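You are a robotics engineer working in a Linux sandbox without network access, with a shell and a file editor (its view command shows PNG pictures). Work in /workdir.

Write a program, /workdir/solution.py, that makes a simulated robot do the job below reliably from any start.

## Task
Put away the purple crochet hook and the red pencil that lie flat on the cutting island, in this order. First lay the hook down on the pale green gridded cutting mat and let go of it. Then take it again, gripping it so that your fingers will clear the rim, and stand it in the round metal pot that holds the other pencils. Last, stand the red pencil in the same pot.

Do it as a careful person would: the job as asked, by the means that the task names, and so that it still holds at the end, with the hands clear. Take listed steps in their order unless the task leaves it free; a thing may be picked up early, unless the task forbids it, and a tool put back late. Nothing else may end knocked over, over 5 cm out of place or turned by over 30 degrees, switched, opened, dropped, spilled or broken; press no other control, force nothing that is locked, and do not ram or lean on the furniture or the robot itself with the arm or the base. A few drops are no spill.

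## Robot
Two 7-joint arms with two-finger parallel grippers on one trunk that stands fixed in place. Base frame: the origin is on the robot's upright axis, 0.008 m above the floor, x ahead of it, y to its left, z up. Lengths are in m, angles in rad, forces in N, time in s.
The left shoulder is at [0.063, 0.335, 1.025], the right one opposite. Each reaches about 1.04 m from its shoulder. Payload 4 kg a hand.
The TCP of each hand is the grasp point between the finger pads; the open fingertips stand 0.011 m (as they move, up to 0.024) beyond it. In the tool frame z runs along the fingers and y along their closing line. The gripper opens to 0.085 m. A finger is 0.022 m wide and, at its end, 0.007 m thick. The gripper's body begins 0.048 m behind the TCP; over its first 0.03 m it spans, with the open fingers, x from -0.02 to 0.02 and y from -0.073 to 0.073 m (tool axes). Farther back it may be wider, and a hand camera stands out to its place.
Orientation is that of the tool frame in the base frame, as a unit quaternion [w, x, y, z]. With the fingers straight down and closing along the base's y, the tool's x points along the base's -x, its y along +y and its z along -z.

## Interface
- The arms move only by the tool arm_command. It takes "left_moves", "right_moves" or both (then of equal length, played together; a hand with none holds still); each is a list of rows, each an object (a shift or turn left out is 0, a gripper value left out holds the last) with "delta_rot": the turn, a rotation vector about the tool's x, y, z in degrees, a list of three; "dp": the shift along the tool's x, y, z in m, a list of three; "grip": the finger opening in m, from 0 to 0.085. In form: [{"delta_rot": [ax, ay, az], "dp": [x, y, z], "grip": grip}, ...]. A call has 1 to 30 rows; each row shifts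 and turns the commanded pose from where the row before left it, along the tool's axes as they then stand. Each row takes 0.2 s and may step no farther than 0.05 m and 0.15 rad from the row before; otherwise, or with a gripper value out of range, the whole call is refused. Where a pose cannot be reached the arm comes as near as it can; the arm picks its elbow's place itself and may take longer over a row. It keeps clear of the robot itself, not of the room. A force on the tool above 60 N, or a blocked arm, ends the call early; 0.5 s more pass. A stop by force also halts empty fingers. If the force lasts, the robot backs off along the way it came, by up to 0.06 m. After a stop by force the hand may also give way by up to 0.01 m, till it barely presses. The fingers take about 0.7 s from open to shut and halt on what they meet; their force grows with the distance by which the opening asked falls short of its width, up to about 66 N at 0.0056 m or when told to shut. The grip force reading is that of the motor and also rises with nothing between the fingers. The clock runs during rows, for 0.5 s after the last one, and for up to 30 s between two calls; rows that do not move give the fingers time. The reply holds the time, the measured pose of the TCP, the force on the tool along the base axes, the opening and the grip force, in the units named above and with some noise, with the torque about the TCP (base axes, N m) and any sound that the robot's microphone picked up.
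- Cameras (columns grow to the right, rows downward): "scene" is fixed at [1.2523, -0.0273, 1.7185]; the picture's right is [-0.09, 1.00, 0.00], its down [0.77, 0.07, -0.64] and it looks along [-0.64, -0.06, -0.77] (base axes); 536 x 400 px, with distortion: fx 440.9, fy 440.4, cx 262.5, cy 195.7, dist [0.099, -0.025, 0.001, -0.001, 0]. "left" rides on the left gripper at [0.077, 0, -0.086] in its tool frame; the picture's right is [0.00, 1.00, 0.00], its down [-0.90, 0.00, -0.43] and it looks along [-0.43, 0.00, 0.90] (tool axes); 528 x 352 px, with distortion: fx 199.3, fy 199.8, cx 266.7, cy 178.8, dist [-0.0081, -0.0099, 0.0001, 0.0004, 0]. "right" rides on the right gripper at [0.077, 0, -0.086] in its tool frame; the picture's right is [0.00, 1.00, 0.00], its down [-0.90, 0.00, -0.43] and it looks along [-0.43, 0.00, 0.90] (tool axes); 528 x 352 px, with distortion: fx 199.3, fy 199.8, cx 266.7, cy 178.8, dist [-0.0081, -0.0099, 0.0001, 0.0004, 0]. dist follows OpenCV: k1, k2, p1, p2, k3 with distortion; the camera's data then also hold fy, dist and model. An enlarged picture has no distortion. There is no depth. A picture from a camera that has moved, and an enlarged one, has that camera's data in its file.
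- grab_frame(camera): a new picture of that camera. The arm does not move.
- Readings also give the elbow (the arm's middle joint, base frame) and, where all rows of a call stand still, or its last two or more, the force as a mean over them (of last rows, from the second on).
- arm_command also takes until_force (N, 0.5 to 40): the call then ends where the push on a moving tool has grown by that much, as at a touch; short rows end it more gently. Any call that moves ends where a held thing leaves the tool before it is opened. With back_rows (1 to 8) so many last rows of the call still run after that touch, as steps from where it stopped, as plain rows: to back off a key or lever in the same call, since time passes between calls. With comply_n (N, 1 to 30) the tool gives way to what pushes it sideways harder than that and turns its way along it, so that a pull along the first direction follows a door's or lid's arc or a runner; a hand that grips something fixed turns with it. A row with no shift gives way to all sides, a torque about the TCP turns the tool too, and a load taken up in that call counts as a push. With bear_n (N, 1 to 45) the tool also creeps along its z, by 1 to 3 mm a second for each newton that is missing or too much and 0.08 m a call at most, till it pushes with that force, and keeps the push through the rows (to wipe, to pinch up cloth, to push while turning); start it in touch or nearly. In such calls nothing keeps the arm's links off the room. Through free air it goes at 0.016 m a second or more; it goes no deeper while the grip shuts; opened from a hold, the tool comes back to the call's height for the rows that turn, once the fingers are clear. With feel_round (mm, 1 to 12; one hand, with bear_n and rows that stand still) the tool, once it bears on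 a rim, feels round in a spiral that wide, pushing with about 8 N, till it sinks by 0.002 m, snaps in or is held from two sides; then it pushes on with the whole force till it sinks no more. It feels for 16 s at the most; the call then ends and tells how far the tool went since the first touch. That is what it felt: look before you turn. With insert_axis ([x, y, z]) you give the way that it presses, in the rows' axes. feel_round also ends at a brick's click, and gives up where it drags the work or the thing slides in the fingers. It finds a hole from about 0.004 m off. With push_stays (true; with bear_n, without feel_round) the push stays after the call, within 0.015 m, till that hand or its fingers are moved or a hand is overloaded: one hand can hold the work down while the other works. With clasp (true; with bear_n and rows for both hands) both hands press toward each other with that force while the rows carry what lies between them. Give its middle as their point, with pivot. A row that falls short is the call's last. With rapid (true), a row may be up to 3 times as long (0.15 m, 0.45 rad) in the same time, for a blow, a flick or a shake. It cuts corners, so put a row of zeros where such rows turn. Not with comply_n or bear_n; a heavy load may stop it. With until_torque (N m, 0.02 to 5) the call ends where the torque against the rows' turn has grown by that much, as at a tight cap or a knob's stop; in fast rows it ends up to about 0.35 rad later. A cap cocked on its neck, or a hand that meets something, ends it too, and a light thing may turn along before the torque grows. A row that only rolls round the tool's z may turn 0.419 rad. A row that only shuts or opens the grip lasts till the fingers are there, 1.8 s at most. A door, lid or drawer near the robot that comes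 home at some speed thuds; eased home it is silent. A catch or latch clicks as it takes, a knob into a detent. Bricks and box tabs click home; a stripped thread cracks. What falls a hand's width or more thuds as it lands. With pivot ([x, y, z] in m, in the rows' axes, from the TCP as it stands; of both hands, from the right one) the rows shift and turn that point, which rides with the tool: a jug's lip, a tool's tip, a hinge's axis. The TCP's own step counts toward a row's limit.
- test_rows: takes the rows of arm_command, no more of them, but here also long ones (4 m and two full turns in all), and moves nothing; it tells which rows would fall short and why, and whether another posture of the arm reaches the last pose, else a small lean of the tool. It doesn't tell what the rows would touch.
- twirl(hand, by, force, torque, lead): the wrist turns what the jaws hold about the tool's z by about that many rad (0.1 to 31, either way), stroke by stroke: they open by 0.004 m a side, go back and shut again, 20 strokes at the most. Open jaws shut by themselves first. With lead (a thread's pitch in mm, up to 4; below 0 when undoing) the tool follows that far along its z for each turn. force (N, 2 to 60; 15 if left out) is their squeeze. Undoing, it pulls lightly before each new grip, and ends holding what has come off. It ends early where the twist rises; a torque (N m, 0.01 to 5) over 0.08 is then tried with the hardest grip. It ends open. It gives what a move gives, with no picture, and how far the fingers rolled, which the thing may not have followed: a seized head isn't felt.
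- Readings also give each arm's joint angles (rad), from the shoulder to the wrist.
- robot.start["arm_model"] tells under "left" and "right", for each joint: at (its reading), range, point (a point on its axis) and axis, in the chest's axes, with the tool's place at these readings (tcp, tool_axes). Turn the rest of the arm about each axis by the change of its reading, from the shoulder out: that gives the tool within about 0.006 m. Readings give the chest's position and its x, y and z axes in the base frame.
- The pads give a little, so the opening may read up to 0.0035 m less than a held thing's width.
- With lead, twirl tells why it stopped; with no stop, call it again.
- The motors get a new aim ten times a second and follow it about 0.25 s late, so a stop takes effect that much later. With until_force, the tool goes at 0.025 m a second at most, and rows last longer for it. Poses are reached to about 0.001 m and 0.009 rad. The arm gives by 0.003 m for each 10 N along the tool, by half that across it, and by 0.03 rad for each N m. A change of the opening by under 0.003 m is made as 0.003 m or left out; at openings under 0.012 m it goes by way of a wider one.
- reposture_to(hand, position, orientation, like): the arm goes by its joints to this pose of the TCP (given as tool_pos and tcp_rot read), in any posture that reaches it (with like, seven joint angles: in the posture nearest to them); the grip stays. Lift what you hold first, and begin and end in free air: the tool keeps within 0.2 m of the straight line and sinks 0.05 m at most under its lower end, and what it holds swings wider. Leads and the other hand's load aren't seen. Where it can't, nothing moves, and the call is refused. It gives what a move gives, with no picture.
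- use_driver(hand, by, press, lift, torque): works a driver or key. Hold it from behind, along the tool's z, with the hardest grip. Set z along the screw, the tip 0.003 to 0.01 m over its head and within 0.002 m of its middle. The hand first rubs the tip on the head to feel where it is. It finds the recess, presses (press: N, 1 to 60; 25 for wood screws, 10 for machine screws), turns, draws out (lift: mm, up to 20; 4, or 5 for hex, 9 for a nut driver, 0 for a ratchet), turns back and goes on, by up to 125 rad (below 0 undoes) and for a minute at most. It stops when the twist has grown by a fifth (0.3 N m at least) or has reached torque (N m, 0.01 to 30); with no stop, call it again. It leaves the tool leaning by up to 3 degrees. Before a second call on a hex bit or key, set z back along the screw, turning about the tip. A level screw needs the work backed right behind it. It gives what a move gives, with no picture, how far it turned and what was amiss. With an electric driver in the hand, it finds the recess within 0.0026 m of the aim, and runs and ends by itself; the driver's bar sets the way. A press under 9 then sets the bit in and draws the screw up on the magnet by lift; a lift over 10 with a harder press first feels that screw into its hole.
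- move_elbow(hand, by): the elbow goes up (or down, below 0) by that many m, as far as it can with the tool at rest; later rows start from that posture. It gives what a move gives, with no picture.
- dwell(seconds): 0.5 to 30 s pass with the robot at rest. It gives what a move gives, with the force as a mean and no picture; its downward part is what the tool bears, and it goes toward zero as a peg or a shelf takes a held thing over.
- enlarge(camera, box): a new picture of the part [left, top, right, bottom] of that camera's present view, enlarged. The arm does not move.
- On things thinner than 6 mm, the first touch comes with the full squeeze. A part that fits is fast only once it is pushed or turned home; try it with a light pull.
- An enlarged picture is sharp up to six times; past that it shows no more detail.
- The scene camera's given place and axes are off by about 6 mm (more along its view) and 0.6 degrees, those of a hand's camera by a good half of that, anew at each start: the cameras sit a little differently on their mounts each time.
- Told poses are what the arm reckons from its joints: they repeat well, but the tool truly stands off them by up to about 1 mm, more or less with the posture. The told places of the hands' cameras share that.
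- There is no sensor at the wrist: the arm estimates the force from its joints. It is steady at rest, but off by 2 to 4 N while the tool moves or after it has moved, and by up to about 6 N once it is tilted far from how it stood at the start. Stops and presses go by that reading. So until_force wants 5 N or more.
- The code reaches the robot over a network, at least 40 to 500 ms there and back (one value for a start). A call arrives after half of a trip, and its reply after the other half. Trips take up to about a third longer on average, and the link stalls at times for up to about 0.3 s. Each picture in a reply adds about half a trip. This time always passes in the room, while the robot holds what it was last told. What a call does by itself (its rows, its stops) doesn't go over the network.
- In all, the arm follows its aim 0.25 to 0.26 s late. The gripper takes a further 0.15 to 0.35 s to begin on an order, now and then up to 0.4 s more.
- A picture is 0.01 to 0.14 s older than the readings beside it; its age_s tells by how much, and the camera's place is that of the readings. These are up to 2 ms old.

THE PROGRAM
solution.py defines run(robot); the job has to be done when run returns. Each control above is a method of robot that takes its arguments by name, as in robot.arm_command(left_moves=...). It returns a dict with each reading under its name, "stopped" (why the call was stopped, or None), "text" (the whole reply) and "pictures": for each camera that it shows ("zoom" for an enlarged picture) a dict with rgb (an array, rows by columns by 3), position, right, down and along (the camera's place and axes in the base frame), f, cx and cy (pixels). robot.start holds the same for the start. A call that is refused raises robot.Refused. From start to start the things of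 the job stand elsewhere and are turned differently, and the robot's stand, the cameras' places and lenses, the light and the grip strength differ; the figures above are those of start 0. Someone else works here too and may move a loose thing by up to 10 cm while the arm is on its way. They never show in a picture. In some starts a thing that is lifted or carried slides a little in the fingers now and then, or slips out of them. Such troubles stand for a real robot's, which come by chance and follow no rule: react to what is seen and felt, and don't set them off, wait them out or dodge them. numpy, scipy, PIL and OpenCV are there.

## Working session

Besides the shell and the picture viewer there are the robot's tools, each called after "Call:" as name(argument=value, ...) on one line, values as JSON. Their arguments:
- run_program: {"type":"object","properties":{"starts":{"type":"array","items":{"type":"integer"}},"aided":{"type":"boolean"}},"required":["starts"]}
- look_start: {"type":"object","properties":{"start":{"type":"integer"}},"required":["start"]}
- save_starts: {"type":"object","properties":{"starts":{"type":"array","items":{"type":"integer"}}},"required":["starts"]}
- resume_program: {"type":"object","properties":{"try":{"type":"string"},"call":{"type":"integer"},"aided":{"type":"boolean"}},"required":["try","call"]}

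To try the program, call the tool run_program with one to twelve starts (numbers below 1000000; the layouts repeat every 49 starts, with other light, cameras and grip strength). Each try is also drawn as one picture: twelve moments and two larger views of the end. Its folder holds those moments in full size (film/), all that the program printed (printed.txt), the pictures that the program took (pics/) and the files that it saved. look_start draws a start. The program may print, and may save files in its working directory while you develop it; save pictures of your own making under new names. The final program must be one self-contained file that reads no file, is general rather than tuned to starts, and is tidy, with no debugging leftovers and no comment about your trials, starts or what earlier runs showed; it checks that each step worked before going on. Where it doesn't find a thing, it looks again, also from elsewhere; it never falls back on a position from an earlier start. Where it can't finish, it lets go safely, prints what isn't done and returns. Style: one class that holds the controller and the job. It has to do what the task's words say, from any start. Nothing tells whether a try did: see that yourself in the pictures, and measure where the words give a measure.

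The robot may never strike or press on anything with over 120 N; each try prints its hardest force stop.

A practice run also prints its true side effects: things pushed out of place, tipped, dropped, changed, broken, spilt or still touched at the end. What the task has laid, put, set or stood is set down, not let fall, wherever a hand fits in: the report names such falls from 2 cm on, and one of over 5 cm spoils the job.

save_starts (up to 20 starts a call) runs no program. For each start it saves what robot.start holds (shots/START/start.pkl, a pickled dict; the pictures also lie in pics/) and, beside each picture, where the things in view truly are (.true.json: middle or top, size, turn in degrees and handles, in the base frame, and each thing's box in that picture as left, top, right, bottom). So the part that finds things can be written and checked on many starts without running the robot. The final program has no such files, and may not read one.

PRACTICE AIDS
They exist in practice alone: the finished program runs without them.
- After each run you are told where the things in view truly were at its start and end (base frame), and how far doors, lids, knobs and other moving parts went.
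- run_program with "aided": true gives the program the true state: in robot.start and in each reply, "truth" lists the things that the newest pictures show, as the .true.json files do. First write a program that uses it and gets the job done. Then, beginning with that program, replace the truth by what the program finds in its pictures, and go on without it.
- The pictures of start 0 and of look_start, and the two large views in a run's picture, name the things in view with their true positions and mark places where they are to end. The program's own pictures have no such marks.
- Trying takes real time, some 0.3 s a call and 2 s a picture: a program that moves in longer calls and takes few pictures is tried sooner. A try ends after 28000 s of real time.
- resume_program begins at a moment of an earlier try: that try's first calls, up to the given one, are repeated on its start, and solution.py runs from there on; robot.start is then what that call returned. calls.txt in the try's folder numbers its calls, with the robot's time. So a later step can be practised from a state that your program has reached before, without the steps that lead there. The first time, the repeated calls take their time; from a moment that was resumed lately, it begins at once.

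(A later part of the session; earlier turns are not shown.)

```bash
cd /workdir && cat src/c_see.py
```

```text
    # ------------------------------------------------------------------ pictures

    def snap(self, camera, box):
        """An enlarged picture, with the pose and the opening of the hand that took it."""
        picture = self.robot.enlarge(camera=camera, box=[int(v) for v in box])["pictures"]["zoom"]
        return picture, ((*self.frame(camera), self.opening(camera)) if camera in HANDS else None)

    def view(self, camera, picture, stance):
        """The View of a picture, with the camera's place corrected and the gripper masked out."""
        image = np.log(picture["rgb"].astype(np.float32) + 8)
        eye = np.array(picture["position"], float)
        if stance:
            eye += stance[1] @ self.mount[camera]
        lens = np.array([[picture["f"], 0, picture["cx"]], [0, picture["f"], picture["cy"]], [0, 0, 1]])
        turn = lens @ np.array([picture["right"], picture["down"], picture["along"]])
        matrix = np.c_[turn, -turn @ eye]
        valid = np.ones(image.shape[:2], np.float32)
        if stance:
            tcp, axes, opening = stance
            spheres = hand_spheres(opening)
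            spheres = spheres[spheres[:, 2] > -0.09]
            centres = tcp + spheres[:, :3] @ axes.T
            rays = (centres - eye) / norm(centres - eye)[:, None]
            across = np.cross(rays, axes[:, 1])
            across /= norm(across)[:, None]
            arc = np.linspace(0, 2 * np.pi, 16, endpoint=False)[:, None, None]
            ring = (np.cos(arc) * across + np.sin(arc) * np.cross(rays, across)) * (spheres[:, 3:] + 0.0025)
            for outline in project(matrix, centres + ring).transpose(1, 0, 2):
                cv2.fillPoly(valid, [np.clip(outline, -9999, 9999).astype(np.int32)], 0)
        return View(image, valid, matrix)

    def look_at(self, camera, points):
        """A View of just as much of the camera's field as shows the points."""
        lens = self.robot.start["pictures"][camera]
        eye, turn = np.array(lens["position"]), np.array([lens["right"], lens["down"], lens["along"]])
        if camera in HANDS:
            tcp, axes = self.frame(camera)
            eye, turn = tcp + axes @ CAMERA, turn @ self.frame(camera, self.robot.start)[1] @ axes.T
        pixels = project(np.c_[turn, -turn @ eye], points) * lens["f"] + [lens["cx"], lens["cy"]]
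        size = np.array(lens["rgb"].shape[1::-1])
        low = np.clip(pixels.min(0), 0, size - 60)
        high = np.clip(pixels.max(0), low + 60, size)
        return self.view(camera, *self.snap(camera, [*low, *high]))

    @staticmethod
    def block(centre, half, bottom, top):
        """The corners of an upright square block."""
        return np.array([[centre[0] + x, centre[1] + y, z]
                         for x, y, z in product((-half, half), (-half, half), (bottom, top))])

    @staticmethod
    def level_grid(corner, shape, step, height):
        rows, columns = np.indices(shape)
        return np.dstack([corner[0] + rows * step, corner[1] + columns * step, np.full(shape, height)])

    @staticmethod
    def read(view, points):
        """The log colours that a view shows at a grid of points, and which of them it shows."""
        pixels = project(view.matrix, points)
        return sample(view.image, pixels), sample(view.valid, pixels) > 0.99

    @staticmethod
    def tint(image):
        """Red over green and blue over green."""
        return image[..., ::2] - image[..., 1:2]

    def calibrate(self, hand, shots):
        """Find how a camera sits on its mount from the edges of the open finger pads."""
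        tcp, axes, opening = shots[0][1]
        matrix = self.view(hand, *shots[0]).matrix
        inner, outer, tip = opening / 2, opening / 2 + 0.0066, 0.011
        edges = np.array([[(0.011, inner, tip), (0.011, outer, tip)], [(0.011, inner, tip), (-0.011, inner, tip)],
                          [(-0.011, inner, tip), (-0.011, inner, -0.02)], [(0.011, inner, tip), (0.011, inner, -0.02)],
                          [(0.011, outer, tip), (0.011, outer, -0.02)]])
        edges = np.concatenate([edges, edges * [1, -1, 1]])
        steps = np.linspace(0.15, 0.85, 8)[:, None]
        points = (edges[:, :1] * (1 - steps) + edges[:, 1:] * steps).reshape(-1, 3)
        run = np.diff(project(matrix, tcp + edges @ axes.T), axis=1)[:, 0]
        normals = np.repeat(run[:, ::-1] * [1, -1] / norm(run)[:, None], len(steps), 0)
        greys = [np.log(picture["rgb"].mean(2).astype(np.float32) + 8) for picture, _ in shots]
        shift = np.zeros(3)
        for span, blur in ((0.008, 1.5), (0.0012, 0.8)):
            tried = shift + np.array(list(product(np.linspace(-span, span, 21), repeat=3)))
            pixels = project(matrix, tcp + (points - tried[:, None]) @ axes.T)
            score = 0
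            for grey in greys:
                slope = np.dstack(np.gradient(cv2.GaussianBlur(grey, (0, 0), blur))[::-1])
                score = score + np.sqrt(np.abs(dot(sample(slope, pixels), normals))).mean(1)
            shift = tried[np.argmax(score)]
        self.mount[hand] = self.mount[hand] + shift

    # ------------------------------------------------------------------ finding things

    @classmethod
    def stereo(cls, views, heights, shrink):
        """Points on the edges that the views agree on, found by sweeping a level plane."""
        def small(image):
            return cv2.resize(image, None, fx=1 / shrink, fy=1 / shrink, interpolation=cv2.INTER_AREA)

        def plane(matrix, height):
            return np.c_[matrix[:, :2], matrix[:, 2] * height + matrix[:, 3]]

        def mismatch(difference):
            return cv2.blur(cv2.transform(np.abs(difference), np.ones((1, 3))), (7, 7))

        scale = np.array([[1, 0, (1 - shrink) / 2], [0, 1, (1 - shrink) / 2], [0, 0, shrink]]) / shrink
        views = [View(small(v.image), small(v.valid), scale @ v.matrix) for v in views]
        smooth = [cv2.GaussianBlur(v.image, (0, 0), 0.9) for v in views]
        details = [image - cv2.GaussianBlur(image, (0, 0), 3.5) for image in smooth]
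        size, cloud = views[0].valid.shape[::-1], []
        for index, view in enumerate(views):
            costs = np.empty((len(heights), *view.valid.shape), np.float32)
            for level, height in enumerate(heights):
                first, second = np.full((2, *view.valid.shape), 9, np.float32)
                for other in set(range(len(views))) - {index}:
                    warp = plane(views[other].matrix, height) @ np.linalg.inv(plane(view.matrix, height))
                    seen, valid = (cv2.warpPerspective(a, warp, size, flags=cv2.INTER_LINEAR | cv2.WARP_INVERSE_MAP)
                                   for a in (details[other], views[other].valid))
                    cost = mismatch(seen - details[index]) + 9 * (1 - valid)
                    first, second = np.minimum(first, cost), np.minimum(second, np.maximum(first, cost))
                costs[level] = (first + second) / 2
            best = np.clip(costs.argmin(0), 1, len(heights) - 2)
            below, least, above = (np.take_along_axis(costs, best[None] + k, 0)[0] for k in (-1, 0, 1))
            costs[np.abs(heights[:, None, None] - heights[best]) < 0.007 + 0.006 * shrink] = 9
            sure = (least < 0.6 * mismatch(details[index])) & (least < 0.7 * costs.min(0))
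            sure &= (least <= np.minimum(below, above)) & (cv2.erode(view.valid, disc(3)) > 0.99)
            sure = cv2.morphologyEx(sure.astype(np.uint8), cv2.MORPH_OPEN, np.ones((3, 3))) > 0
            edge = np.hypot(*np.gradient(smooth[index], axis=(0, 1))).sum(2)
            sure &= edge > 0.75 * cv2.dilate(edge, disc(6))
            part = (below - above) / np.maximum(2 * (np.maximum(below, above) - least), 1e-6)
            level = (heights[best] + np.clip(part, -0.5, 0.5) * (heights[1] - heights[0]))[sure]
            rows, columns = np.nonzero(sure)
            eye, rays = cls.eye(view), np.c_[columns, rows, np.ones(len(rows))] @ np.linalg.inv(view.matrix[:, :3]).T
            cloud.append(eye + rays * ((level - eye[2]) / rays[:, 2])[:, None])
        return cloud

    @staticmethod
    def agreed(clouds, within):
        """The points of several clouds that another cloud has too."""
        kept = []
        for index, cloud in enumerate(clouds):
            others = cKDTree(np.vstack(clouds[:index] + clouds[index + 1:]))
            kept.append(cloud[others.query(cloud, distance_upper_bound=within)[0] < within])
        return np.vstack(kept)

    @staticmethod
    def cells(points):
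        """The map cells of points."""
        index = np.rint((points[..., :2] - MAP_CORNER) / CELL).astype(int)
        return np.clip(index[..., 0], 0, MAP_SHAPE[0] - 1), np.clip(index[..., 1], 0, MAP_SHAPE[1] - 1)

    def map_heights(self, views):
        """Set the height of the top and the relief of what lies on it, from each hand's views."""
        levels, self.relief, flat = [], np.zeros(MAP_SHAPE), np.zeros(MAP_SHAPE, bool)
        heights = np.arange(EYE_HEIGHT - 0.47, EYE_HEIGHT - 0.2, 0.004)
        for series in views.values():
            cloud = self.agreed(self.stereo(series, heights, 1) + self.stereo(series, heights[::2], 2), 0.005)
            cloud = cloud[np.unique(np.rint(cloud / 0.012), axis=0, return_index=True)[1]], cloud
            counts = [np.sum(np.abs(cloud[0][:, 2] - height) < 0.005) for height in heights]
            level = np.median(cloud[0][np.abs(cloud[0][:, 2] - heights[np.argmax(counts)]) < 0.007, 2])
            above = cloud[1][:, 2] - level + MAT_THICKNESS
            np.maximum.at(self.relief, self.cells(cloud[1]), np.where(above > 0.016, above, 0))
            flat[self.cells(cloud[1][np.abs(above - MAT_THICKNESS) < 0.008])] = True
            levels.append(level - MAT_THICKNESS)
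        self.top = np.mean(levels)
        return flat

    def map_surfaces(self, views, flat):
        """Set which map cells are the mat and which of them are bare. Returns the colours of all
        cells and which of the others are free of edges."""
        grid = self.level_grid(MAP_CORNER, MAP_SHAPE, CELL, self.top + MAT_THICKNESS)
        layers, slopes = [], []
        for series in views.values():
            stack = []
            for view in series:
                image, valid = self.read(view._replace(image=cv2.GaussianBlur(view.image, (0, 0), 1.2)), grid)
                stack.append(np.where(valid[..., None], image, np.nan))
                slopes.append(np.hypot(*np.gradient(stack[-1], axis=(0, 1))).max(2))
            if layers:
                stack = stack - middle((middle(stack) - middle(layers)).reshape(-1, 3))
            layers += list(stack)
        mosaic = middle(layers)
        plain = middle(slopes) < 0.07
        tint, light = self.tint(mosaic), mosaic[..., 1]
        bright = light > np.nanpercentile(light[flat], 90) - 0.4
        labels, count = ndimage.label(ndimage.binary_opening(bright, disc(3)))
        inner = ndimage.binary_erosion(labels > 0, disc(3))
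        marks = ndimage.sum(flat & inner, labels, np.arange(1, count + 1))
        if not count or marks.max() < 30:
            raise Trouble("the cutting mat was not found")
        self.mat = ndimage.binary_fill_holes(labels == 1 + np.argmax(marks))
        depth = ndimage.distance_transform_edt(self.mat) * CELL
        colour = middle(mosaic[(depth > 0.01) & (depth < 0.04)])
        off = tint - self.tint(colour)
        bluer = np.clip(np.nanpercentile(off[depth > 0.01, 1], 90) / 2, 0.04, 0.1)
        bare = self.mat & (np.abs(off[..., 0]) < 0.1) & (off[..., 1] < bluer) & (light > colour[1] - 0.3)
        bare = ndimage.median_filter(bare, 3)
        for things in (self.mat & ~bare, ~ndimage.binary_dilation(self.mat, disc(2)) & ~plain):
            labels = ndimage.label(ndimage.binary_fill_holes(things))[0]
            for label, box in enumerate(ndimage.find_objects(labels), 1):
                thing = labels[box] == label
                if thing.sum() >= 8 and max(thing.shape) * CELL < 0.065:
                    self.relief[box] = np.maximum(self.relief[box], 0.02 * thing)
        self.bare = bare & (self.relief == 0)
        return mosaic, plain & ~self.mat & (self.relief == 0)

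    def map_free_top(self, plain):
        """Set which map cells are the empty top between the mat, the pot and the rods, and how far
        each cell is from that part of the island."""
        marks = np.transpose(self.cells(np.array([self.pot, *(place[:3] for place in self.lying.values())])))
        hull, ring = np.zeros(MAP_SHAPE, np.uint8), np.zeros(MAP_SHAPE, np.uint8)
        cv2.fillPoly(hull, [cv2.convexHull(np.vstack([np.argwhere(self.mat), marks])[:, ::-1].astype(np.int32))], 1)
        for row, column in marks[1:]:
            cv2.circle(ring, (int(column), int(row)), 7, 1)
        labels = ndimage.label(ndimage.binary_opening(plain, disc(2)))[0]
        counts = np.bincount(labels[ring > 0], minlength=2)
        self.free = (labels == 1 + np.argmax(counts[1:])) & (cv2.dilate(hull, disc(5)) > 0)
        self.astray = ndimage.distance_transform_edt((hull == 0) | (self.relief > 0.025)) * CELL

    def tidy_relief(self, mosaic):
        """Drop tall specks, and fill in tall things between their edges wherever the top doesn't show."""
        for least in (0.1, 0.06):
            support = cv2.filter2D((self.relief > least - 0.02).astype(np.float32), -1, disc(8))
            self.relief[(self.relief > least) & (support < 16)] = 0
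        tall = np.where(self.relief > 0.025, self.relief, 0).astype(np.float32)
        filled = cv2.dilate(cv2.morphologyEx(tall, cv2.MORPH_CLOSE, disc(40)), disc(8))
        clear = np.zeros(MAP_SHAPE, bool)
        for name, place in self.lying.items():
            clear[self.cells(along_rod(place, np.arange(0, RODS[name].length, CELL / 2)))] = True
        clear = ndimage.binary_dilation(clear, disc(4)) | self.mat | self.free
        clear |= np.abs(mosaic - middle(mosaic[self.free])).max(2) < 0.25
        clear |= norm(self.level_grid(MAP_CORNER, MAP_SHAPE, CELL, self.top) - self.pot) < POT_RADIUS + 0.03
        self.relief = np.maximum(self.relief, filled * ndimage.binary_opening(~clear, disc(3)))

    def rim_scores(self, views, corner, shape, step):
        """For each place of a grid, how much of a ring like the pot's rim the views show round it."""
        reach = int(POT_RADIUS / step) + 4
        rows, columns = np.mgrid[-reach:reach + 1, -reach:reach + 1] * step
        ring = np.exp(-((np.hypot(rows, columns) - POT_RADIUS + 0.001) / 0.002) ** 2)
        ring /= ring.sum()
        twice = 2 * np.arctan2(columns, rows)
        grid = self.level_grid(corner, shape, step, self.top + POT_HEIGHT)
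        total, weight = 0, 0.3
        for view in views:
            image, valid = self.read(view, grid)
            valid = ndimage.binary_erosion(valid, iterations=3).astype(float)
            dx, dy = np.gradient(cv2.GaussianBlur(image.mean(2), (0, 0), 0.8) / step)
            strength = valid / (dx ** 2 + dy ** 2 + 30 ** 2)
            total = total + (cv2.filter2D((dx ** 2 - dy ** 2) * strength, -1, ring * np.cos(twice))
                             + cv2.filter2D(2 * dx * dy * strength, -1, ring * np.sin(twice)))
            weight = weight + cv2.filter2D(valid, -1, ring)
        return total / weight

    def find_pot(self, views, near=None):
        """The middle of the pot's foot, or None."""
        if near is None:
            corner, shape, step = MAP_CORNER, tuple(2 * n for n in MAP_SHAPE), CELL / 2
        else:
            corner, shape, step = near[:2] - 0.18, (360, 360), 0.001
        scores = self.rim_scores(views, corner, shape, step)
        best = np.unravel_index(np.argmax(scores), shape)
        self.debug = scores[best], np.max(np.where(np.hypot(*(np.indices(shape) - np.array(best)[:, None, None])) * step > 0.012, scores, 0))
        return np.r_[corner + np.array(best) * step, self.top] if scores[best] > 0.38 else None

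    def find_pencils(self, views):
        """The feet and the tops of the pencils in the pot, found by their sharpened wooden ends."""
        turns, radii = np.radians(np.arange(0, 360, 1.5)), np.arange(0.038, 0.068, 0.0015)
        heights = np.arange(POT_HEIGHT + 0.016, PENCIL_TOPS, 0.002)
        grid = self.pot + (way(turns)[:, None] * radii[:, None])[:, :, None] + heights[:, None] * UP
        blobs, colours = [], []
        for view in views:
            pixels = project(view.matrix, grid)
            millimetre = norm(pixels - np.roll(pixels, 1, 0)).mean() / (1000 * radii.mean() * turns[1])
            image = cv2.GaussianBlur(view.image, (0, 0), 0.5 * millimetre)
            over = image - np.median(image, (0, 1))
            warmth = over[..., 0] - over[..., 2]
            wood = np.clip(np.minimum.reduce([warmth / 0.3, (1.1 - warmth) / 0.3, over[..., 1] / 0.4]), 0, 1)
            blob = cv2.GaussianBlur(wood, (0, 0), 1.5 * millimetre) - cv2.GaussianBlur(wood, (0, 0), 7 * millimetre)
            pixels = pixels.reshape(len(turns), -1, 2)
            blobs.append(sample(blob, pixels))
            colours.append(sample(cv2.GaussianBlur(image, (0, 0), millimetre), pixels))
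        scores = (np.mean(blobs, 0) - np.std(blobs, 0) - 0.5 * norm(np.std(colours, 0))).reshape(grid.shape[:3])
        peaks = scores == ndimage.maximum_filter(scores, (7, 15, 40), mode=("wrap", "nearest", "nearest"))
        cones = grid[peaks & (scores > 0.15)]
        feet = self.pot + 0.024 * way(bearing(cones - self.pot))
        return list(zip(feet, feet + 1.09 * (cones - feet)))

    def find_standing(self, name, views):
        """The foot and the top of a rod that stands in the pot, leaning on its rim; or None."""
        rod, steps = RODS[name], np.arange(-0.045, 0.046, 0.005)
        feet = np.array([(x, y, POT_FLOOR) for x, y in product(steps, steps) if np.hypot(x, y) < 0.047])
        rims = (POT_RADIUS - 0.003 - rod.width / 2) * way(np.radians(np.arange(0, 360, 3))) + POT_HEIGHT * UP
        upward = rims[:, None] - feet
        upward /= norm(upward)[..., None]
        along = np.linspace(0.02, rod.length - 0.02, 16)
        points = self.pot + feet[:, None] + along[:, None] * upward[:, :, None]
        scores = []
        for view in views:
            tint = self.tint(cv2.GaussianBlur(view.image, (0, 0), 1.5))
            like = np.clip(self.likeness(name, tint - np.median(tint, (0, 1))) / 0.7, 0, 1)
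            seen = sample(like, project(view.matrix, points).reshape(len(rims), -1, 2))
            seen = seen.reshape(points.shape[:3])
            scores.append([seen[..., along < rod.body].mean(-1), seen[..., rod.length - along < rod.body].mean(-1)])
        scores = np.mean(scores, 0).max(0)
        best = np.unravel_index(np.argmax(scores), scores.shape)
        self.debug = scores[best]
        foot = self.pot + feet[best[1]]
        return (foot, foot + rod.length * upward[best]) if scores[best] > 0.45 else None

    @staticmethod
    def likeness(name, tint):
        """About 1 for the colour of the rod and 0 for a dull one, given the tint over the ground's."""
        red, blue = tint[..., 0], tint[..., 1]
        if name == "hook":
            return np.minimum(red / 0.37, blue / 0.52) - 2 * np.maximum(red - blue - 0.1, 0)
        return red + np.minimum(blue + 0.15, 0) - 2 * np.maximum(blue - 0.3, 0)

    def fit_rod(self, name, view, line):
        """Fit a rod to what a view shows near a line through the middle of its coloured body. Returns
        that line, the share of the body that shows, and a vote for the tip lying ahead; or None."""
        rod, step = RODS[name], 0.0005
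        along, across = np.arange(-0.17, 0.17, step), np.arange(-0.018, 0.0181, step)
        inside, span = np.abs(across) < 0.33 * rod.width, round(rod.body / step)
        flanks = [np.abs(across - side * (rod.width / 2 + 0.005)) < 0.002 for side in (-1, 1)]
        for _ in range(3):
            left = way(line[3] + np.pi / 2)
            image, valid = self.read(view, along_rod(line, along)[:, None] + across[:, None] * left)
            near = valid & (np.abs(along) < rod.body * 0.7)[:, None] & (np.abs(across) > rod.width * 0.7)
            if near.sum() < 200:
                return None
            image = cv2.GaussianBlur(image, (0, 0), 1.2)
            like = self.likeness(name, self.tint(image) - np.median(self.tint(image)[near], 0)) * valid
            known = valid[:, inside].all(1)
            ground = np.minimum(*(like[:, flank].mean(1) for flank in flanks))
            profile = ndimage.gaussian_filter1d(like[:, inside].mean(1) - np.maximum(ground, 0), 2)
            full = np.percentile(profile[np.abs(along) < rod.body / 2], 85)
            if full < 0.35:
                return None
            gain = known * np.clip(profile / full - 0.55, -0.3, 0.3)
            slide = along[np.argmax(ndimage.uniform_filter1d(gain, span) - 0.02 * np.abs(along))]
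            hits = (np.abs(along - slide) < rod.body / 2) & (gain > 0)
            if hits.sum() < 40:
                return None
            weight = np.maximum(like[hits] - 0.4 * full, 1e-6) * (np.abs(across) < rod.width)
            skew, offset = np.polyfit(along[hits] - slide, weight @ across / weight.sum(1), 1)
            line = np.r_[along_rod(line, slide) + offset * left, line[3] + np.arctan(skew), line[4]]
        beyond = np.abs(along - slide) - rod.body / 2
        if np.mean(gain[(beyond > 0.012) & (beyond < 0.035)] > 0) > 0.3:
            return None
        if (weight > 0.15 * full).sum(1).mean() * step > rod.width * 1.6:
            return None
        soft = cv2.blur(image, (3, 5))
        ridge = np.minimum(norm(soft[:, 8:-8] - soft[:, :-16]), norm(soft[:, 8:-8] - soft[:, 16:]))
        ridge = ridge[:, np.abs(across[8:-8]) < 0.003]
        tips = [(beyond > 0.004) & (beyond < 0.7 * (rod.length - rod.body)) & (side * (along - slide) > 0)
                & valid[:, np.abs(across) < 0.007].all(1) for side in (-1, 1)]
        marks = [np.median(ridge[tip], 0).max() if tip.sum() > 5 else 0.12 for tip in tips]
        return line, hits.sum() / span, marks[1] - marks[0]

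    def streaks(self, name, view, near):
        """The lines of the streaks of a rod's colour that a view shows on the top."""
        corner, shape = (MAP_CORNER, (693, 933)) if near is None else (near[:2] - 0.3, (400, 400))
        grid = self.level_grid(corner, shape, 0.0015, self.top + RODS[name].height / 2)
        image, valid = self.read(view, grid)
        if not valid.any():
            return
        tint = self.tint(cv2.GaussianBlur(image, (0, 0), 1))
        labels = ndimage.label(valid & (self.likeness(name, tint - np.median(tint[valid], 0)) > 0.45))[0]
        for label, box in enumerate(ndimage.find_objects(labels), 1):
            points = grid[box][labels[box] == label]
            if 50 < len(points) < 1500:
                spread, axes = np.linalg.eigh(np.cov(points[:, :2].T))
                if spread[1] > 0.008 ** 2 and spread[0] < 0.006 ** 2:
                    centre = points.mean(0)
                    yield np.r_[centre[:2], self.ground(centre) + RODS[name].height / 2, bearing(axes[:, 1]), 0]

    def without_pot(self, view):
        """The view without what the pot hides."""
        ring = self.pot + POT_RADIUS * way(np.radians(np.arange(0, 360, 15)))
        points, valid = np.vstack([ring, ring + POT_HEIGHT * UP]), view.valid.copy()
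        if (points @ view.matrix[2, :3] + view.matrix[2, 3]).min() > 0.02:
            cv2.fillPoly(valid, [cv2.convexHull(project(view.matrix, points).astype(np.int32))], 0)
        return view._replace(valid=valid)

    def find_rod(self, name, views, near=None):
        """Where a rod lies, as the place of its butt followed by its heading and slope; or None."""
        rod, views = RODS[name], [self.without_pot(view) for view in views]
        tries = [(view, line) for view in views for line in self.streaks(name, view, near)]
        for last in (False, False, True):
            fits = [(self.fit_rod(name, view, line), view) for view, line in tries]
            fits = [(*fit, self.eye(view)) for fit, view in fits if fit and fit[1] > 0.5]
            if not fits:
                return None
            lines, shares, votes, eyes = map(np.array, zip(*fits))
            alike = (norm(lines[:, None, :3] - lines[:, :3]) < 0.025) & (
                np.abs(np.sin(lines[:, None, 3] - lines[:, 3])) < 0.2)
            best = np.argmax(alike @ shares + 0.1 * shares)
            kept, turned = alike[best], np.sign(np.cos(lines[:, 3] - lines[best, 3]))
            weights = shares ** 12 * kept / (shares ** 12 @ kept)
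            ahead = (weights * turned) @ way(lines[:, 3]) * np.sign((weights * turned) @ votes + 1e-9)
            slope = lines[best, 4] * np.sign(ahead @ way(lines[best, 3]))
            line = np.r_[weights @ lines[:, :3], bearing(ahead), slope]
            if not last:
                line = self.lift_line(rod, line, lines[kept], eyes[kept])
                tries = [(view, line) for view in views]
        self.debug = kept.sum(), len(fits), shares[kept].max(), (weights * turned) @ votes
        sure = kept.sum() > 1 and shares[kept].max() > 0.6
        return np.r_[along_rod(line, -rod.body / 2), line[3:]] if sure else None

    def lift_line(self, rod, line, sights, eyes):
        """A rod's line, lifted off the ground where its sights from several eyes cross above it."""
        normals = np.array([np.cross(along_rod(sight, 1) - sight[:3], sight[:3] - eye)
                            for sight, eye in zip(sights, eyes)])
        normals /= norm(normals)[:, None]
        free, ends = np.array([way(line[3] + np.pi / 2), UP]), along_rod(line, [-rod.body / 2, rod.body / 2])
        if len(eyes) < 2 or np.linalg.svd(normals @ free.T, compute_uv=False)[1] < 0.1:
            return line
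        ends += [np.linalg.lstsq(normals @ free.T, dot(normals, eyes - end), rcond=None)[0] @ free for end in ends]
        lowest = self.ground(ends) + rod.height / 2
        if (ends[:, 2] - lowest).max() < 0.008:
            return np.r_[line[:2], lowest.max(), line[3], 0]
        ends[:, 2] = np.maximum(ends[:, 2], lowest)
        ahead = ends[1] - ends[0]
        return np.r_[ends.mean(0), bearing(ahead), np.arcsin(ahead[2] / norm(ahead))]

    @staticmethod
    def eye(view):
        return -np.linalg.solve(view.matrix[:, :3], view.matrix[:, 3])

    def ground(self, point):
        """The height of the surface at a place."""
        return self.top + MAT_THICKNESS * self.mat[self.cells(point)]
```

```bash
cd /workdir && cat src/d_plan.py; cat dev/debug.py; cat dev/scn.py
```

```text
    # ------------------------------------------------------------------ planning

    def map_gaps(self, without=None):
        """Set the field of distances from what lies on the island, leaving one rod out."""
        relief = self.relief.copy()
        for name, place in self.lying.items():
            line = along_rod(place, np.arange(0, RODS[name].length, 0.001))[:, None]
            strip = line + np.arange(-0.024, 0.025, 0.002)[:, None] * way(place[3] + np.pi / 2)
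            if name != without:
                np.maximum.at(relief, self.cells(strip[:, 11:14]), strip[:, 11:14, 2] - self.top + 0.005)
            elif line[..., 2].min() > self.top + 0.02:
                np.minimum.at(relief, self.cells(strip), strip[..., 2] - self.top - 0.014)
        heights = np.arange(0, 0.2, CELL)[:, None, None]
        self.field = (ndimage.distance_transform_edt(heights >= relief) * CELL).astype(np.float32)

    def gaps(self, points):
        """The distances of points from the pot, from what stands in it and from other things."""
        height = points[..., 2] - self.top
        level = np.clip(np.rint(height / CELL), 0, len(self.field) - 1).astype(int)
        gaps = self.field[(level, *self.cells(points))] + np.maximum(height - level * CELL, 0)
        if self.pot is not None:
            out = norm(points[..., :2] - self.pot[:2]) - POT_RADIUS
            gaps = np.minimum(gaps, np.hypot(out, np.maximum(height - POT_HEIGHT, 0)))
            near = (out < 0.13) & (height < PENCIL_TOPS + 0.12)
            stems = self.stems.query(points[near], distance_upper_bound=0.13)[0] - 0.0045
            gaps[near] = np.minimum(gaps[near], stems)
        return gaps

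    @staticmethod
    def spheres(opening, grasp=None):
        """The spheres that fill out a hand and the rod in it."""
        if grasp is None:
            return hand_spheres(opening)
        (butt, axis), rod = rod_in_hand(grasp), RODS[grasp.name]
        along = np.linspace(0.004, rod.length - 0.002, 20)
        radii = np.where(along < rod.body, rod.width, rod.neck) / 2
        return np.vstack([hand_spheres(opening), np.c_[butt + along[:, None] * axis, radii]])

    def cost(self, hand, poses, spheres, room=0.012, floor=-1.0):
        """How bad poses are for nearing the arm's limits, or for leaving less than room
        between the arm and other things or a level floor that high over the top."""
        axes, span = tool_axes(poses[..., 3:]), self.span(hand, poses)
        length = norm(span)
        unit = span / length[..., None]
        along = np.minimum((length ** 2 + UPPER_ARM ** 2 - FOREARM ** 2) / (2 * length), UPPER_ARM)[..., None]
        left = np.sqrt(UPPER_ARM ** 2 - along ** 2) * way(bearing(span) + np.pi / 2)
        forearms = ((along * unit - span)[..., None, :] + np.cos(ELBOW_SWIVELS) * np.cross(unit, left)[..., None, :]
                    + HANDS[hand] * np.sin(ELBOW_SWIVELS) * left[..., None, :])
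        bend = np.arccos(np.clip(-dot(forearms[..., 0, :], axes[..., 2]) / norm(forearms[..., 0, :]), -1, 1))
        twist = np.abs(wrap(poses[..., 3] - bearing(span)))
        costs = (excess(length, 0.69, 0.02) + excess(length, LONGEST_SPAN, 0.0004) + excess(-length, -0.38, 0.03)
                 + excess(bend, 1.75, 0.07) + excess(twist, 2.35, 0.12) + (twist / np.pi) ** 2
                 + excess(-norm(span[..., :2]), -0.25, 0.03))
        for side, pose in self.missed:
            apart = norm(poses[..., :3] - pose[:3]) + 0.15 * norm(wrap(poses[..., 3:] - pose[3:]))
            costs = costs + (side == hand) * excess(-apart, -0.08, 0.02)
        fit, shares = costs < WORST_COST, np.array([0.25, 0.5, 0.75, 1.0])
        centres = [poses[fit][:, None, :3] + spheres[:, :3] @ axes[fit].transpose(0, 2, 1)]
        centres += [self.shoulders[hand] + span[fit][:, None] + share * forearms[fit] for share in shares]
        centres = np.concatenate(centres, 1)
        radii = np.r_[spheres[:, 3], np.repeat(0.05 + 0.015 * shares, len(ELBOW_SWIVELS))]
        gap = (np.minimum(self.gaps(centres), centres[..., 2] - self.top - floor) - radii).min(1, initial=1)
        costs[fit] += excess(-gap, -room, room / 3) + excess(-gap, 0, 0.001)
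        return costs

    def plan_route(self, hand, goal, boldness):
        """The poses of a smooth route to a goal that keeps well clear of things, and keeps a held
        rod over the open top in case it slips."""
        ends = np.array([self.pose(hand), self.unwound(hand, goal)])
        held = self.held if self.held and self.held.hand == hand else None
        spheres = self.spheres(self.opening(hand), held)
        t = (1 - np.cos(np.linspace(0, np.pi, 32)))[:, None] / 2
        blend = np.hstack([(1 - t) ** 3, 3 * t * (1 - t) ** 2, 3 * t ** 2 * (1 - t), t ** 3])
        distance = min(norm(ends[1] - ends[0]), 0.3)
        mean = raised(np.array([[0.8, 0.2], [0.2, 0.8]]) @ ends, distance / 4)
        spread = np.array([0.3, 0.3, 0.3, 1.5, 1.2, 0.5]) * distance * boldness
        for _ in range(7):
            pulls = mean + spread * self.random.normal(size=(120, 2, 6)) * np.sign(np.arange(120))[:, None, None]
            routes = self.within_reach(hand, blend[:, ::3] @ ends + blend[:, 1:3] @ pulls)
            moves = np.diff(routes, axis=1)
            lengths = norm(moves[..., :3]) + 0.1 * norm(moves[..., 3:])
            costs = self.cost(hand, routes[:, 1:], spheres, 0.045, 0.015) + excess(np.abs(routes[:, 1:, 5]), 0, 0.3)
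            if held:
                butt, axis = rod_in_hand(held)
                load = routes[:, 1:, :3] + tool_axes(routes[:, 1:, 3:]) @ (butt + 0.07 * axis)
                costs += excess(self.astray[self.cells(load)], 0, 0.02)
            order = np.argsort(dot(lengths, costs + 4))
            mean, spread = pulls[order[:12]].mean(0), 0.7 * pulls[order[:12]].std(0) + 0.3 * spread
        route = routes[order[0]]
        costs = self.cost(hand, route, spheres)
        if costs.max() > max(costs[0], costs[-1]) + 30:
            self.missed.append((hand, goal))
            raise Trouble(f"the {hand} hand has no clear route")
        return route[1:]

    def plan_entry(self, grasp):
        """The cost and the poses of the best way to stand a held rod, butt down, in a gap between the pencils."""
        if grasp.reach < POT_HEIGHT or grasp.pitch < 0.3 or not grasp.turn:
            return np.inf, None
        turns = np.radians(np.arange(0, 360, 10))
        gap, lean, heading = (a.ravel() for a in np.meshgrid(turns, [0.07, 0.13, 0.19, 0.25], turns))
        floor = np.r_[self.pot[:2], self.top + POT_FLOOR]
        upright = tool_axes(np.c_[heading, np.tile([grasp.pitch - np.pi / 2, 0], (len(heading), 1))])
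        homeward, spheres = bearing(self.shoulders[grasp.hand] - floor), self.spheres(thickness(grasp) + PLAY * 0.7, grasp)

        def poses(which, slant, out):
            axes = tipping(homeward, slant * out) @ tipping(gap[which], lean[which] * (1 - out)) @ upright[which]
            butt = floor + 0.009 * (1 - out) * way(gap[which]) + out * (PENCIL_TOPS + 0.01) * UP
            return tool_pose(butt - axes @ rod_in_hand(grasp)[0], axes)

        resting = floor + 0.045 * way(gap) + (POT_HEIGHT + 0.01) * UP
        costs = excess(-self.stems.query(resting)[0], -0.03, 0.007) + excess(-lean, -0.25, 0.08)
        best = np.argsort(costs + self.cost(grasp.hand, poses(slice(None), 0, 0), spheres))[:60]
        paths = np.stack([np.stack([poses(best, slant, out) for out in np.linspace(1, 0, 15) ** 1.5], 1)
                          for slant in (0, 0.2, 0.4)])
        along = self.cost(grasp.hand, paths, spheres)
        costs = costs[best] + along.max(-1) + along.mean(-1)
        return costs.min(), paths[np.unravel_index(np.argmin(costs), costs.shape)]

    @staticmethod
    def grasps(name):
        """The ways to grip a rod that lies flat, with the fingertips just off the ground, in which
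        the hand doesn't hide the rod from its camera on the way down."""
        rod, found = RODS[name], []
        pitches = np.radians([-25, -12, 0, 10, 20, 30, 40, 50, 60])
        for hand, reach, turn, pitch in product(HANDS, rod.reaches, (0, np.pi), pitches):
            ahead, up = np.array([np.cos(pitch), 0, np.sin(pitch)]), np.array([np.sin(pitch), 0, -np.cos(pitch)])
            corner = np.array([-HALF_FINGER * np.clip(pitch / 0.3, -1, 1), 0, FINGERTIP])
            low = HALF_FINGER * abs(np.sin(pitch)) + FINGERTIP * np.cos(pitch) + PAD_LIFT
            point = (corner @ ahead) * ahead + (rod.height / 2 - low) * up
            sight = point + np.cos(turn) * (rod.body / 2 - reach) * ahead - HOVER * up - CAMERA
            if np.arctan2(-sight[0], sight[2]) < 0.96:
                found.append(Grasp(hand, name, point, reach, turn, pitch))
        return found

    @staticmethod
    def poses_at(grasp, places, rolls):
        """The poses in which a grasp has its rod at places, each a butt, a heading and a slope."""
        pitch = grasp.pitch + places[..., 4] * np.cos(grasp.turn)
        angles = np.stack(np.broadcast_arrays(places[..., 3] + grasp.turn, pitch, rolls), -1)
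        return np.concatenate([places[..., :3] - tool_axes(angles) @ rod_in_hand(grasp)[0], angles], -1)

    def rate_places(self, grasp, places, laying):
        """The costs of taking a rod from places, or of laying it there, and the best roll for each."""
        rolls = np.radians([0, -10, 10, -20, 20] if laying else [0, -4, 4, -8, 8])
        poses = self.poses_at(grasp, places[:, None], rolls)
        spheres = self.spheres(thickness(grasp) + PLAY, grasp if laying else None)
        costs = self.cost(grasp.hand, poses, spheres) + excess(np.abs(rolls), 0, 0.15 if laying else 0.04)
        costs += excess(norm(self.span(grasp.hand, raised(poses, HOVER))), LONGEST_SPAN, 0.005)
        costs += excess(np.abs(poses[..., 4] - 0.3), 0.76, 0.02)
        return costs.min(1), rolls[costs.argmin(1)]

    def find_spots(self, name):
        """Places where a rod can lie flat and clear of things, and the cost of each."""
        rod = RODS[name]
        room = sum(ndimage.distance_transform_edt(area) for area in (self.bare, self.free)) * CELL
        centres = MAP_CORNER + CELL * self.random.choice(np.argwhere(room > 0.014), 40000)
        headings = self.random.uniform(-np.pi, np.pi, len(centres))
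        ahead = way(headings)[:, :2]
        lines = centres[:, None] + np.linspace(-0.5, 0.5, 21)[:, None] * rod.length * ahead[:, None]
        least = room[self.cells(lines)].min(1)
        order = np.argsort(-least)[:np.sum(least > 0.014)]
        order = order[np.unique(np.rint(np.c_[centres / 0.05, headings / 0.4][order]), axis=0, return_index=True)[1]]
        heights = self.ground(centres[order]) + rod.height / 2
        places = np.c_[(centres - ahead * rod.length / 2)[order], heights, headings[order], 0 * heights]
        return places, excess(-least[order], -0.035, 0.007)

    def choose_grasp(self, name):
        """The grasp and the roll that lead into the pot at the least cost, by way of the mat where
        that is asked. Also sets the outlook: the cost of going on from each spot."""
        self.map_gaps(name)
        self.spots, crowding = self.find_spots(name)
        grasps = self.grasps(name)
        balance = np.array([((grasp.reach - RODS[name].body / 2) / 0.06) ** 2 + STEP_COST for grasp in grasps])
        take, lay = (np.array([self.rate_places(grasp, self.spots, laying)[0] for grasp in grasps])
                     for laying in (False, True))
        take += balance[:, None]
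        holding = np.array([self.plan_entry(grasp)[0] for grasp in grasps])

        def outlook():
            return crowding + (take + holding[:, None]).min(0)

        holding = np.minimum(holding, (lay + outlook()).min(1, initial=np.inf))
        self.outlook = outlook()
        if name in self.awaits_mat:
            on_mat = self.mat[self.cells(self.spots)]
            holding = (lay + self.outlook)[:, on_mat].min(1, initial=np.inf)
            self.outlook = np.where(on_mat, self.outlook, outlook())
        holding = np.minimum(holding, (lay + self.outlook).min(1, initial=np.inf))
        costs, rolls = np.array([self.rate_places(grasp, self.lying[name][None], False) for grasp in grasps])[..., 0].T
        best = np.argmin(costs + balance + holding)
        self.debug = costs[best], holding[best]
        if costs[best] + holding[best] > WORST_COST:
            raise Trouble(f"there is no safe way to take the {name}")
        return grasps[best], rolls[best]


# ---- DEV ONLY ----
import pickle, time, traceback
np.set_printoptions(precision=4, suppress=True, linewidth=220)
import builtins
_out = open('dbg.txt', 'w')
def print(*a, **k): builtins.print(*a, file=_out, flush=True)
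class Proxy:
    def __init__(s, r):
        s.r, s.start, s.Refused, s.log, s.seen, s.clock = r, r.start, r.Refused, [], {}, 0; s.tag = ''
        s.note(r.start)
    def note(s, r):
        s.clock = r.get('clock', s.clock)
        for t in r.get('truth', []):
            n = t['name']
            if 'centre' not in t and n != 'cutting mat': continue
            if n == 'pencil' and abs(t['size'][2] - 0.16) < 0.001 and (t['tilt'] > 25 or 'pencil pot' in s.seen and 'white' in s.seen and norm(np.array(t['centre']) - s.seen['white']['centre']) > 0.012): n = 'red'
            if n == 'pencil' and abs(t['size'][2] - 0.16) < 0.001: n = 'white'
            if n in ('pencil', 'thread tangle', 'cutting mat') and 'centre' in t: continue
            old = s.seen.get(n)
            if old and 'centre' in t and 'centre' in old and norm(np.array(t['centre']) - old['centre']) > 0.004 and (n not in ('red', 'crochet hook') or not s.job.held and 'stand' not in s.tag and 'lay' not in s.tag) and 'portfolio' not in n and 'book' not in n and 'pattern' not in n:
                print('[%d %.0f] MOVED' % (len(s.log) + 1, s.clock), n, old['centre'], old.get('yaw'), '->', t['centre'], t.get('yaw'), t.get('tilt'), s.tag)
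            s.seen[n] = t
    def __getattr__(s, name):
        f = getattr(s.r, name)
        def call(**k):
            r = f(**k); s.note(r)
            s.log.append((name, {a: b for a, b in k.items() if 'moves' not in a}, r, getattr(s, 'tag', '')))
            return r
        return call
def _traced(name, show):
    f = getattr(Job, name)
    def g(self, *a, **k):
        t0 = time.process_time(); old = getattr(self.robot, 'tag', ''); self.robot.tag = old + '/' + name
        try: r = f(self, *a, **k)
        except Trouble as e:
            if not hasattr(e, 'told'): e.told = 1; print('[%d %.0f] !! %s: %s' % (len(self.robot.log), self.robot.clock, self.robot.tag, e), str(getattr(self, 'debug', ''))[:200].replace('\n', ' '))
            raise
        finally: self.robot.tag = old
        o = show(self, a, r)
        if o is not None: print('[%d %.0f] %s %s' % (len(self.robot.log), self.robot.clock, name, o))
        return r
    setattr(Job, name, g)
def _true(self, name):
    t = self.robot.seen.get('crochet hook' if name == 'hook' else 'red')
    return t and (np.array(t['centre']), np.radians(t['yaw'] + (90 if name == 'hook' else -90)), t['tilt'])
def _rod(self, a, r):
    if r is None: return a[0] + ' None %s' % (_true(self, a[0]),)
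    o = '%s %s %s' % (a[0], r, np.round(self.debug, 2)); t = _true(self, a[0])
    if t:
        e = r[:3] + way(r[3]) * RODS[a[0]].length / 2 - t[0]
        o += ' err al %.1f ac %.1f z %.1f an %.1f' % (1000 * e @ way(t[1]), 1000 * e @ way(t[1] + np.pi / 2), 1000 * e[2], np.degrees(wrap(r[3] - t[1])))
    return o
def _pot(self, a, r):
    t = self.robot.seen.get('pencil pot')
    return '%s %s %s' % (r, np.round(self.debug, 2), '' if r is None or not t else ((r + 0.06 * UP - t['centre']) * 1000).round(1))
def _st(self, h): return '%s F%s' % (self.pose(h).round(3), self.reading[h + '_contact_force'])
_traced('find_rod', _rod); _traced('find_pot', _pot)
def _hold(self, a, r):
    g = self.held; t = _true(self, g.name); o = None
    if t:
        tcp, ax = self.frame(g.hand); b, d = rod_in_hand(g); c = (t[0] - tcp) @ ax - (b + d * RODS[g.name].length / 2)
        o = '%s w%.4f centre err al %.1f ac %.1f y %.1f' % (g.name, self.opening(g.hand), 1000 * c @ d, 1000 * c @ np.cross(d, [0, 1, 0]), 1000 * c[1])
    if 'stand' in self.robot.tag:
        self.robot.tag += '#scene'; self.look_at('scene', self.block(self.pot, 0.13, self.top + POT_HEIGHT, self.top + 0.33)); self.robot.log[-1][2]['job'] = (tuple(g), self.pot, self.frame(g.hand)); self.robot.tag = self.robot.tag[:-6]
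    return o if 'stand' in self.robot.tag or 'lay' in self.robot.tag else None
_traced('check_hold', _hold)
def _conf(self, a, r):
    self.debug = self.debug[1:]; return _rod(self, a[1:], r)
_traced('confirm', _conf)
def _stand(self, a, r):
    for n, k in (('hook', 'crochet hook'), ('pencil', 'red')):
        t = self.robot.seen.get(k)
        if n in self.standing and t: print('   FINAL', n, ((np.array(t['centre']) - self.robot.seen['pencil pot']['centre']) * 1000).round(), 'span', round(t['foot_top_z'][1] - t['foot_top_z'][0], 3), t['tilt'])
_traced('inspect_pot', _stand)
_traced('find_pencils', lambda s, a, r: len(r))
_traced('find_standing', lambda s, a, r: '%s %.2f' % (a[0], s.debug) if s.debug > 0.3 else None)
_traced('choose_grasp', lambda s, a, r: '%s %s reach %.3f turn %.0f pitch %.0f roll %.0f %s' % (r[0].name, r[0].hand, r[0].reach, np.degrees(r[0].turn), np.degrees(r[0].pitch), np.degrees(r[1]), np.round(s.debug, 1)))
_traced('touch', lambda s, a, r: '%s %s' % (r, _st(s, a[0])) + (' dz %.1f' % (1000 * (s.pose(a[0])[2] - s.debug[1][-1][2])) if 'stand' in s.robot.tag else ''))
_traced('pick', lambda s, a, r: None)
for _n in ('lay', 'recover', 'survey', 'stand', 'travel', 'locate'):
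    if hasattr(Job, _n): _traced(_n, lambda s, a, r: None)
def run(robot):
    p = Proxy(robot); j = p.job = Job(p)
    try: j.run()
    except Exception: print(traceback.format_exc()); builtins.print(traceback.format_exc()[-300:])
    finally:
        keep = {k: v for k, v in j.__dict__.items() if k not in ('robot', 'field', 'held')}
        pickle.dump((robot.start, p.log, keep), open('log.pkl', 'wb'))
        print('END', p.clock, len(p.log), 'standing', j.standing, 'cpu', time.process_time())
import pickle,sys,glob,cv2,numpy as np
ims=[]
for d in sorted(glob.glob('runs/%s_*'%sys.argv[1])):
    start,log,keep=pickle.load(open(d+'/log.pkl','rb'))
    for i,l in enumerate(log,1):
        if '#scene' in l[3]:
            im=l[2]['pictures']['zoom']['rgb'][...,::-1]; sh=im.shape; im=cv2.resize(im,(260,260)); cv2.putText(im,d[9:]+' %d'%i,(3,14),0,.5,(0,255,255)); ims.append(im)
print(sh)
while len(ims)%6: ims.append(ims[0]*0)
cv2.imwrite('view/a.jpg',np.vstack([np.hstack(ims[i:i+6]) for i in range(0,len(ims),6)]))
```

```bash
cd /workdir && ls runs/012_start17 runs/012_start17/film && tail -n 22 runs/012_start17/dbg.txt | cut -c1-220 && cat dev/hold.py && sed -n 106,118p runs/012_start17/calls.txt | cut -c1-200
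```

```text
runs/012_start17:
calls.txt
dbg.txt
film
film.png
log.pkl
pics
printed.txt
solution.py

runs/012_start17/film:
00_0s.png
01_13s.png
02_57s.png
03_75s.png
04_86s.png
05_110s.png
06_130s.png
07_156s.png
08_182s.png
09_214s.png
10_257s.png
11_282s.png
[143 274] MOVED red [0.491, -0.018, 0.996] -78.0 -> [0.484, -0.035, 1.002] 73.0 37 /inspect_pot
[143 274] MOVED red [0.484, -0.035, 1.002] 73.0 -> [0.491, -0.018, 0.996] -78.0 35 /inspect_pot
[144 274] MOVED red [0.491, -0.018, 0.996] -78.0 -> [0.484, -0.035, 1.002] 73.0 37 /inspect_pot
[144 274] MOVED red [0.484, -0.035, 1.002] 73.0 -> [0.491, -0.018, 0.996] -78.0 35 /inspect_pot
[145 276] MOVED red [0.491, -0.018, 0.996] -78.0 -> [0.484, -0.035, 1.002] 73.0 37 /inspect_pot
[145 276] MOVED red [0.484, -0.035, 1.002] 73.0 -> [0.491, -0.018, 0.996] -78.0 35 /inspect_pot
[146 276] MOVED red [0.491, -0.018, 0.996] -78.0 -> [0.484, -0.035, 1.002] 73.0 37 /inspect_pot
[146 276] MOVED red [0.484, -0.035, 1.002] 73.0 -> [0.491, -0.018, 0.996] -78.0 35 /inspect_pot
[147 277] MOVED red [0.491, -0.018, 0.996] -78.0 -> [0.484, -0.035, 1.002] 73.0 37 /inspect_pot
[147 277] MOVED red [0.484, -0.035, 1.002] 73.0 -> [0.491, -0.018, 0.996] -78.0 35 /inspect_pot
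[148 277] MOVED red [0.491, -0.018, 0.996] -78.0 -> [0.484, -0.035, 1.002] 73.0 37 /inspect_pot
[148 277] MOVED red [0.484, -0.035, 1.002] 73.0 -> [0.491, -0.018, 0.996] -78.0 35 /inspect_pot
[148 277] find_pot [ 0.485  -0.035   0.9241] [0.52 0.25] [-3.   1.   0.1]
[148 277] find_standing hook 0.93
[148 277] find_standing pencil 0.76
[148 277] find_pencils 6
   FINAL hook [  6. -17.   8.] span 0.129 94
   FINAL pencil [ 3. 18. 12.] span 0.136 35
[149 277] MOVED red [0.491, -0.018, 0.996] -78.0 -> [0.484, -0.035, 1.002] 73.0 37 
[149 277] MOVED red [0.484, -0.035, 1.002] 73.0 -> [0.491, -0.018, 0.996] -78.0 35 
[150 281] MOVED red [0.491, -0.018, 0.996] -78.0 -> [0.484, -0.035, 1.002] 73.0 37 
END 281.8 151 standing {'pencil', 'hook'} cpu 87.172273992
import pickle,sys,numpy as np
from scipy.spatial.transform import Rotation
np.set_printoptions(precision=1,suppress=True,linewidth=200)
for d in sys.argv[1:]:
    start,log,keep=pickle.load(open(d+'/log.pkl','rb')); print(d); ref={}
    for i,(n,k,r,tag) in enumerate(log,1):
        for h in ('left','right'):
            if h+'_tool_pos' not in r: continue
            w=r[h+'_grip_width']
            if w>0.014: ref.pop(h,None); continue
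            tcp=np.array(r[h+'_tool_pos']); R=Rotation.from_quat(np.roll(r[h+'_tcp_rot'],-1)).as_matrix()
            T=[t for t in r.get('truth',[]) if 'centre' in t and (t['name']=='crochet hook' or t['name']=='pencil' and t['size'][2]==0.16) and np.linalg.norm(t['centre']-tcp)<0.1]
            if not T: continue
            t=min(T,key=lambda t: abs(((t['centre']-tcp)@R)[1])); c=(t['centre']-tcp)@R*1000
            if h not in ref: ref[h]=c; print('  ',i,h,t['name'],'grip',c,w,r[h+'_grip_force'])
            elif np.linalg.norm(c-ref[h])>2.5 or w<0.003: print('      ',i,tag[-20:],'shift',c-ref[h],'gravity',-R[2]*10,w); ref[h]=c
106 224.6 s arm_command
107 225.4 s arm_command
108 226.8 s arm_command
109 228.2 s arm_command
110 229.8 s test_rows
111 236.2 s arm_command
112 237.0 s arm_command
113 237.1 s enlarge
114 242.4 s arm_command
115 245.3 s arm_command
116 246.7 s arm_command
117 249.3 s arm_command
118 249.8 s test_rows
```

```bash
cd /workdir && python3 dev/hold.py runs/012_* | cut -c1-200 | head -90
```

```text
runs/012_start1
   39 right crochet hook grip [-45.4  -1.2  -1.3] 0.0122 69.0
   56 right crochet hook grip [28.2  0.2 65.1] 0.0061 67.6
   84 right pencil grip [-66.8  -0.4  20.4] 0.009 68.6
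   103 left pencil grip [37.3  0.  48.7] 0.009 68.8
runs/012_start17
   40 right crochet hook grip [-53.2   1.6 -17.5] 0.0119 67.5
   58 right crochet hook grip [30.8  2.3 67.4] 0.0059 66.0
       66 /stand shift [-0.  -2.4  2.3] gravity [ 5.4 -0.2  8.4] 0.0059
   89 right pencil grip [-33.2   0.8  30.2] 0.0089 67.5
   108 right pencil grip [24.6 -1.1 62.7] 0.0089 67.7
       111 /stand/travel shift [-12.7   0.1   7.7] gravity [ 7.9 -2.9  5.4] 0.0089
       114 /stand shift [-18.7   1.7   5.2] gravity [ 7.7 -1.5  6.2] 0.0079
runs/012_start19
   44 right crochet hook grip [-16.7  -0.5  10.3] 0.012 88.7
   87 left crochet hook grip [28.2 -0.5 63.3] 0.0061 86.8
       90 /stand/travel shift [-1.4  2.5  3. ] gravity [-0.8 -2.6  9.6] 0.0061
   120 right pencil grip [-58.8  -1.3  35.6] 0.0088 89.0
   140 left pencil grip [30.1 -0.8 53.2] 0.0088 89.1
       143 /stand/travel shift [-2.3  0.8  3.4] gravity [ 7.7 -0.   6.4] 0.008
runs/012_start2
   43 right crochet hook grip [21.4 -0.3 70.1] 0.006 23.7
   64 left crochet hook grip [20.8  1.1 70.5] 0.006 23.9
   100 right pencil grip [-27.7   0.2  38.7] 0.0089 24.5
   124 left pencil grip [33.8 -0.8 57. ] 0.0089 24.8
runs/012_start22
   64 left crochet hook grip [23.7  0.2 47.1] 0.012 27.8
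   83 left crochet hook grip [59.1 -0.4 19.2] 0.012 27.8
   103 right crochet hook grip [36.4 -0.2 58.3] 0.006 27.4
   140 right pencil grip [-72.3  -1.    0.7] 0.008 28.1
       141 /pick shift [-0.5  1.9  1.6] gravity [-3.4 -0.7  9.4] 0.008
   161 left pencil grip [-36.5  -0.3 -11. ] 0.0088 27.8
   181 right pencil grip [25.   0.3 63.9] 0.0088 28.3
runs/012_start3
   42 left crochet hook grip [-29.1  -0.    8.9] 0.0119 89.7
   60 left crochet hook grip [19.5  0.4 69. ] 0.0059 87.9
   94 left pencil grip [-39.1  -0.1  21.2] 0.0089 89.5
   117 right pencil grip [16.2  0.2 65.7] 0.0089 89.5
       120 /stand/travel shift [-0.1  0.3  3.4] gravity [-0.6  1.8  9.8] 0.0076
runs/012_start4
   44 right crochet hook grip [-59.5   0.4  -9.9] 0.0121 95.0
   64 left crochet hook grip [21.7  1.8 70.6] 0.0059 92.5
       71 /stand shift [ 1.3 -1.6  1.9] gravity [6.1 0.  7.9] 0.0059
   96 right pencil grip [-11.8  -0.3  18.4] 0.0088 94.6
   118 left pencil grip [33.8  0.9 57.4] 0.0088 94.7
runs/012_start7
   57 left crochet hook grip [-36.   -0.2 -11.7] 0.0121 94.2
       60 /lay/travel shift [-4.9  0.7  4. ] gravity [-7.6 -0.   6.4] 0.0121
       62 /lay/touch shift [ 2.2 -0.3 -2. ] gravity [-7.7 -0.   6.4] 0.0121
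   75 left crochet hook grip [29.8  1.4 66.3] 0.0059 92.1
       79 /stand/travel shift [ 1.8 -0.7  1.6] gravity [ 6.  -1.5  7.9] 0.0059
   110 right pencil grip [-47.7  -0.5  15.3] 0.0079 93.4
       115 /lay shift [-1.9  1.  13.3] gravity [-1.7 -1.7  9.7] 0.0
   141 right pencil grip [25.2  0.1 63.7] 0.0088 93.4
```

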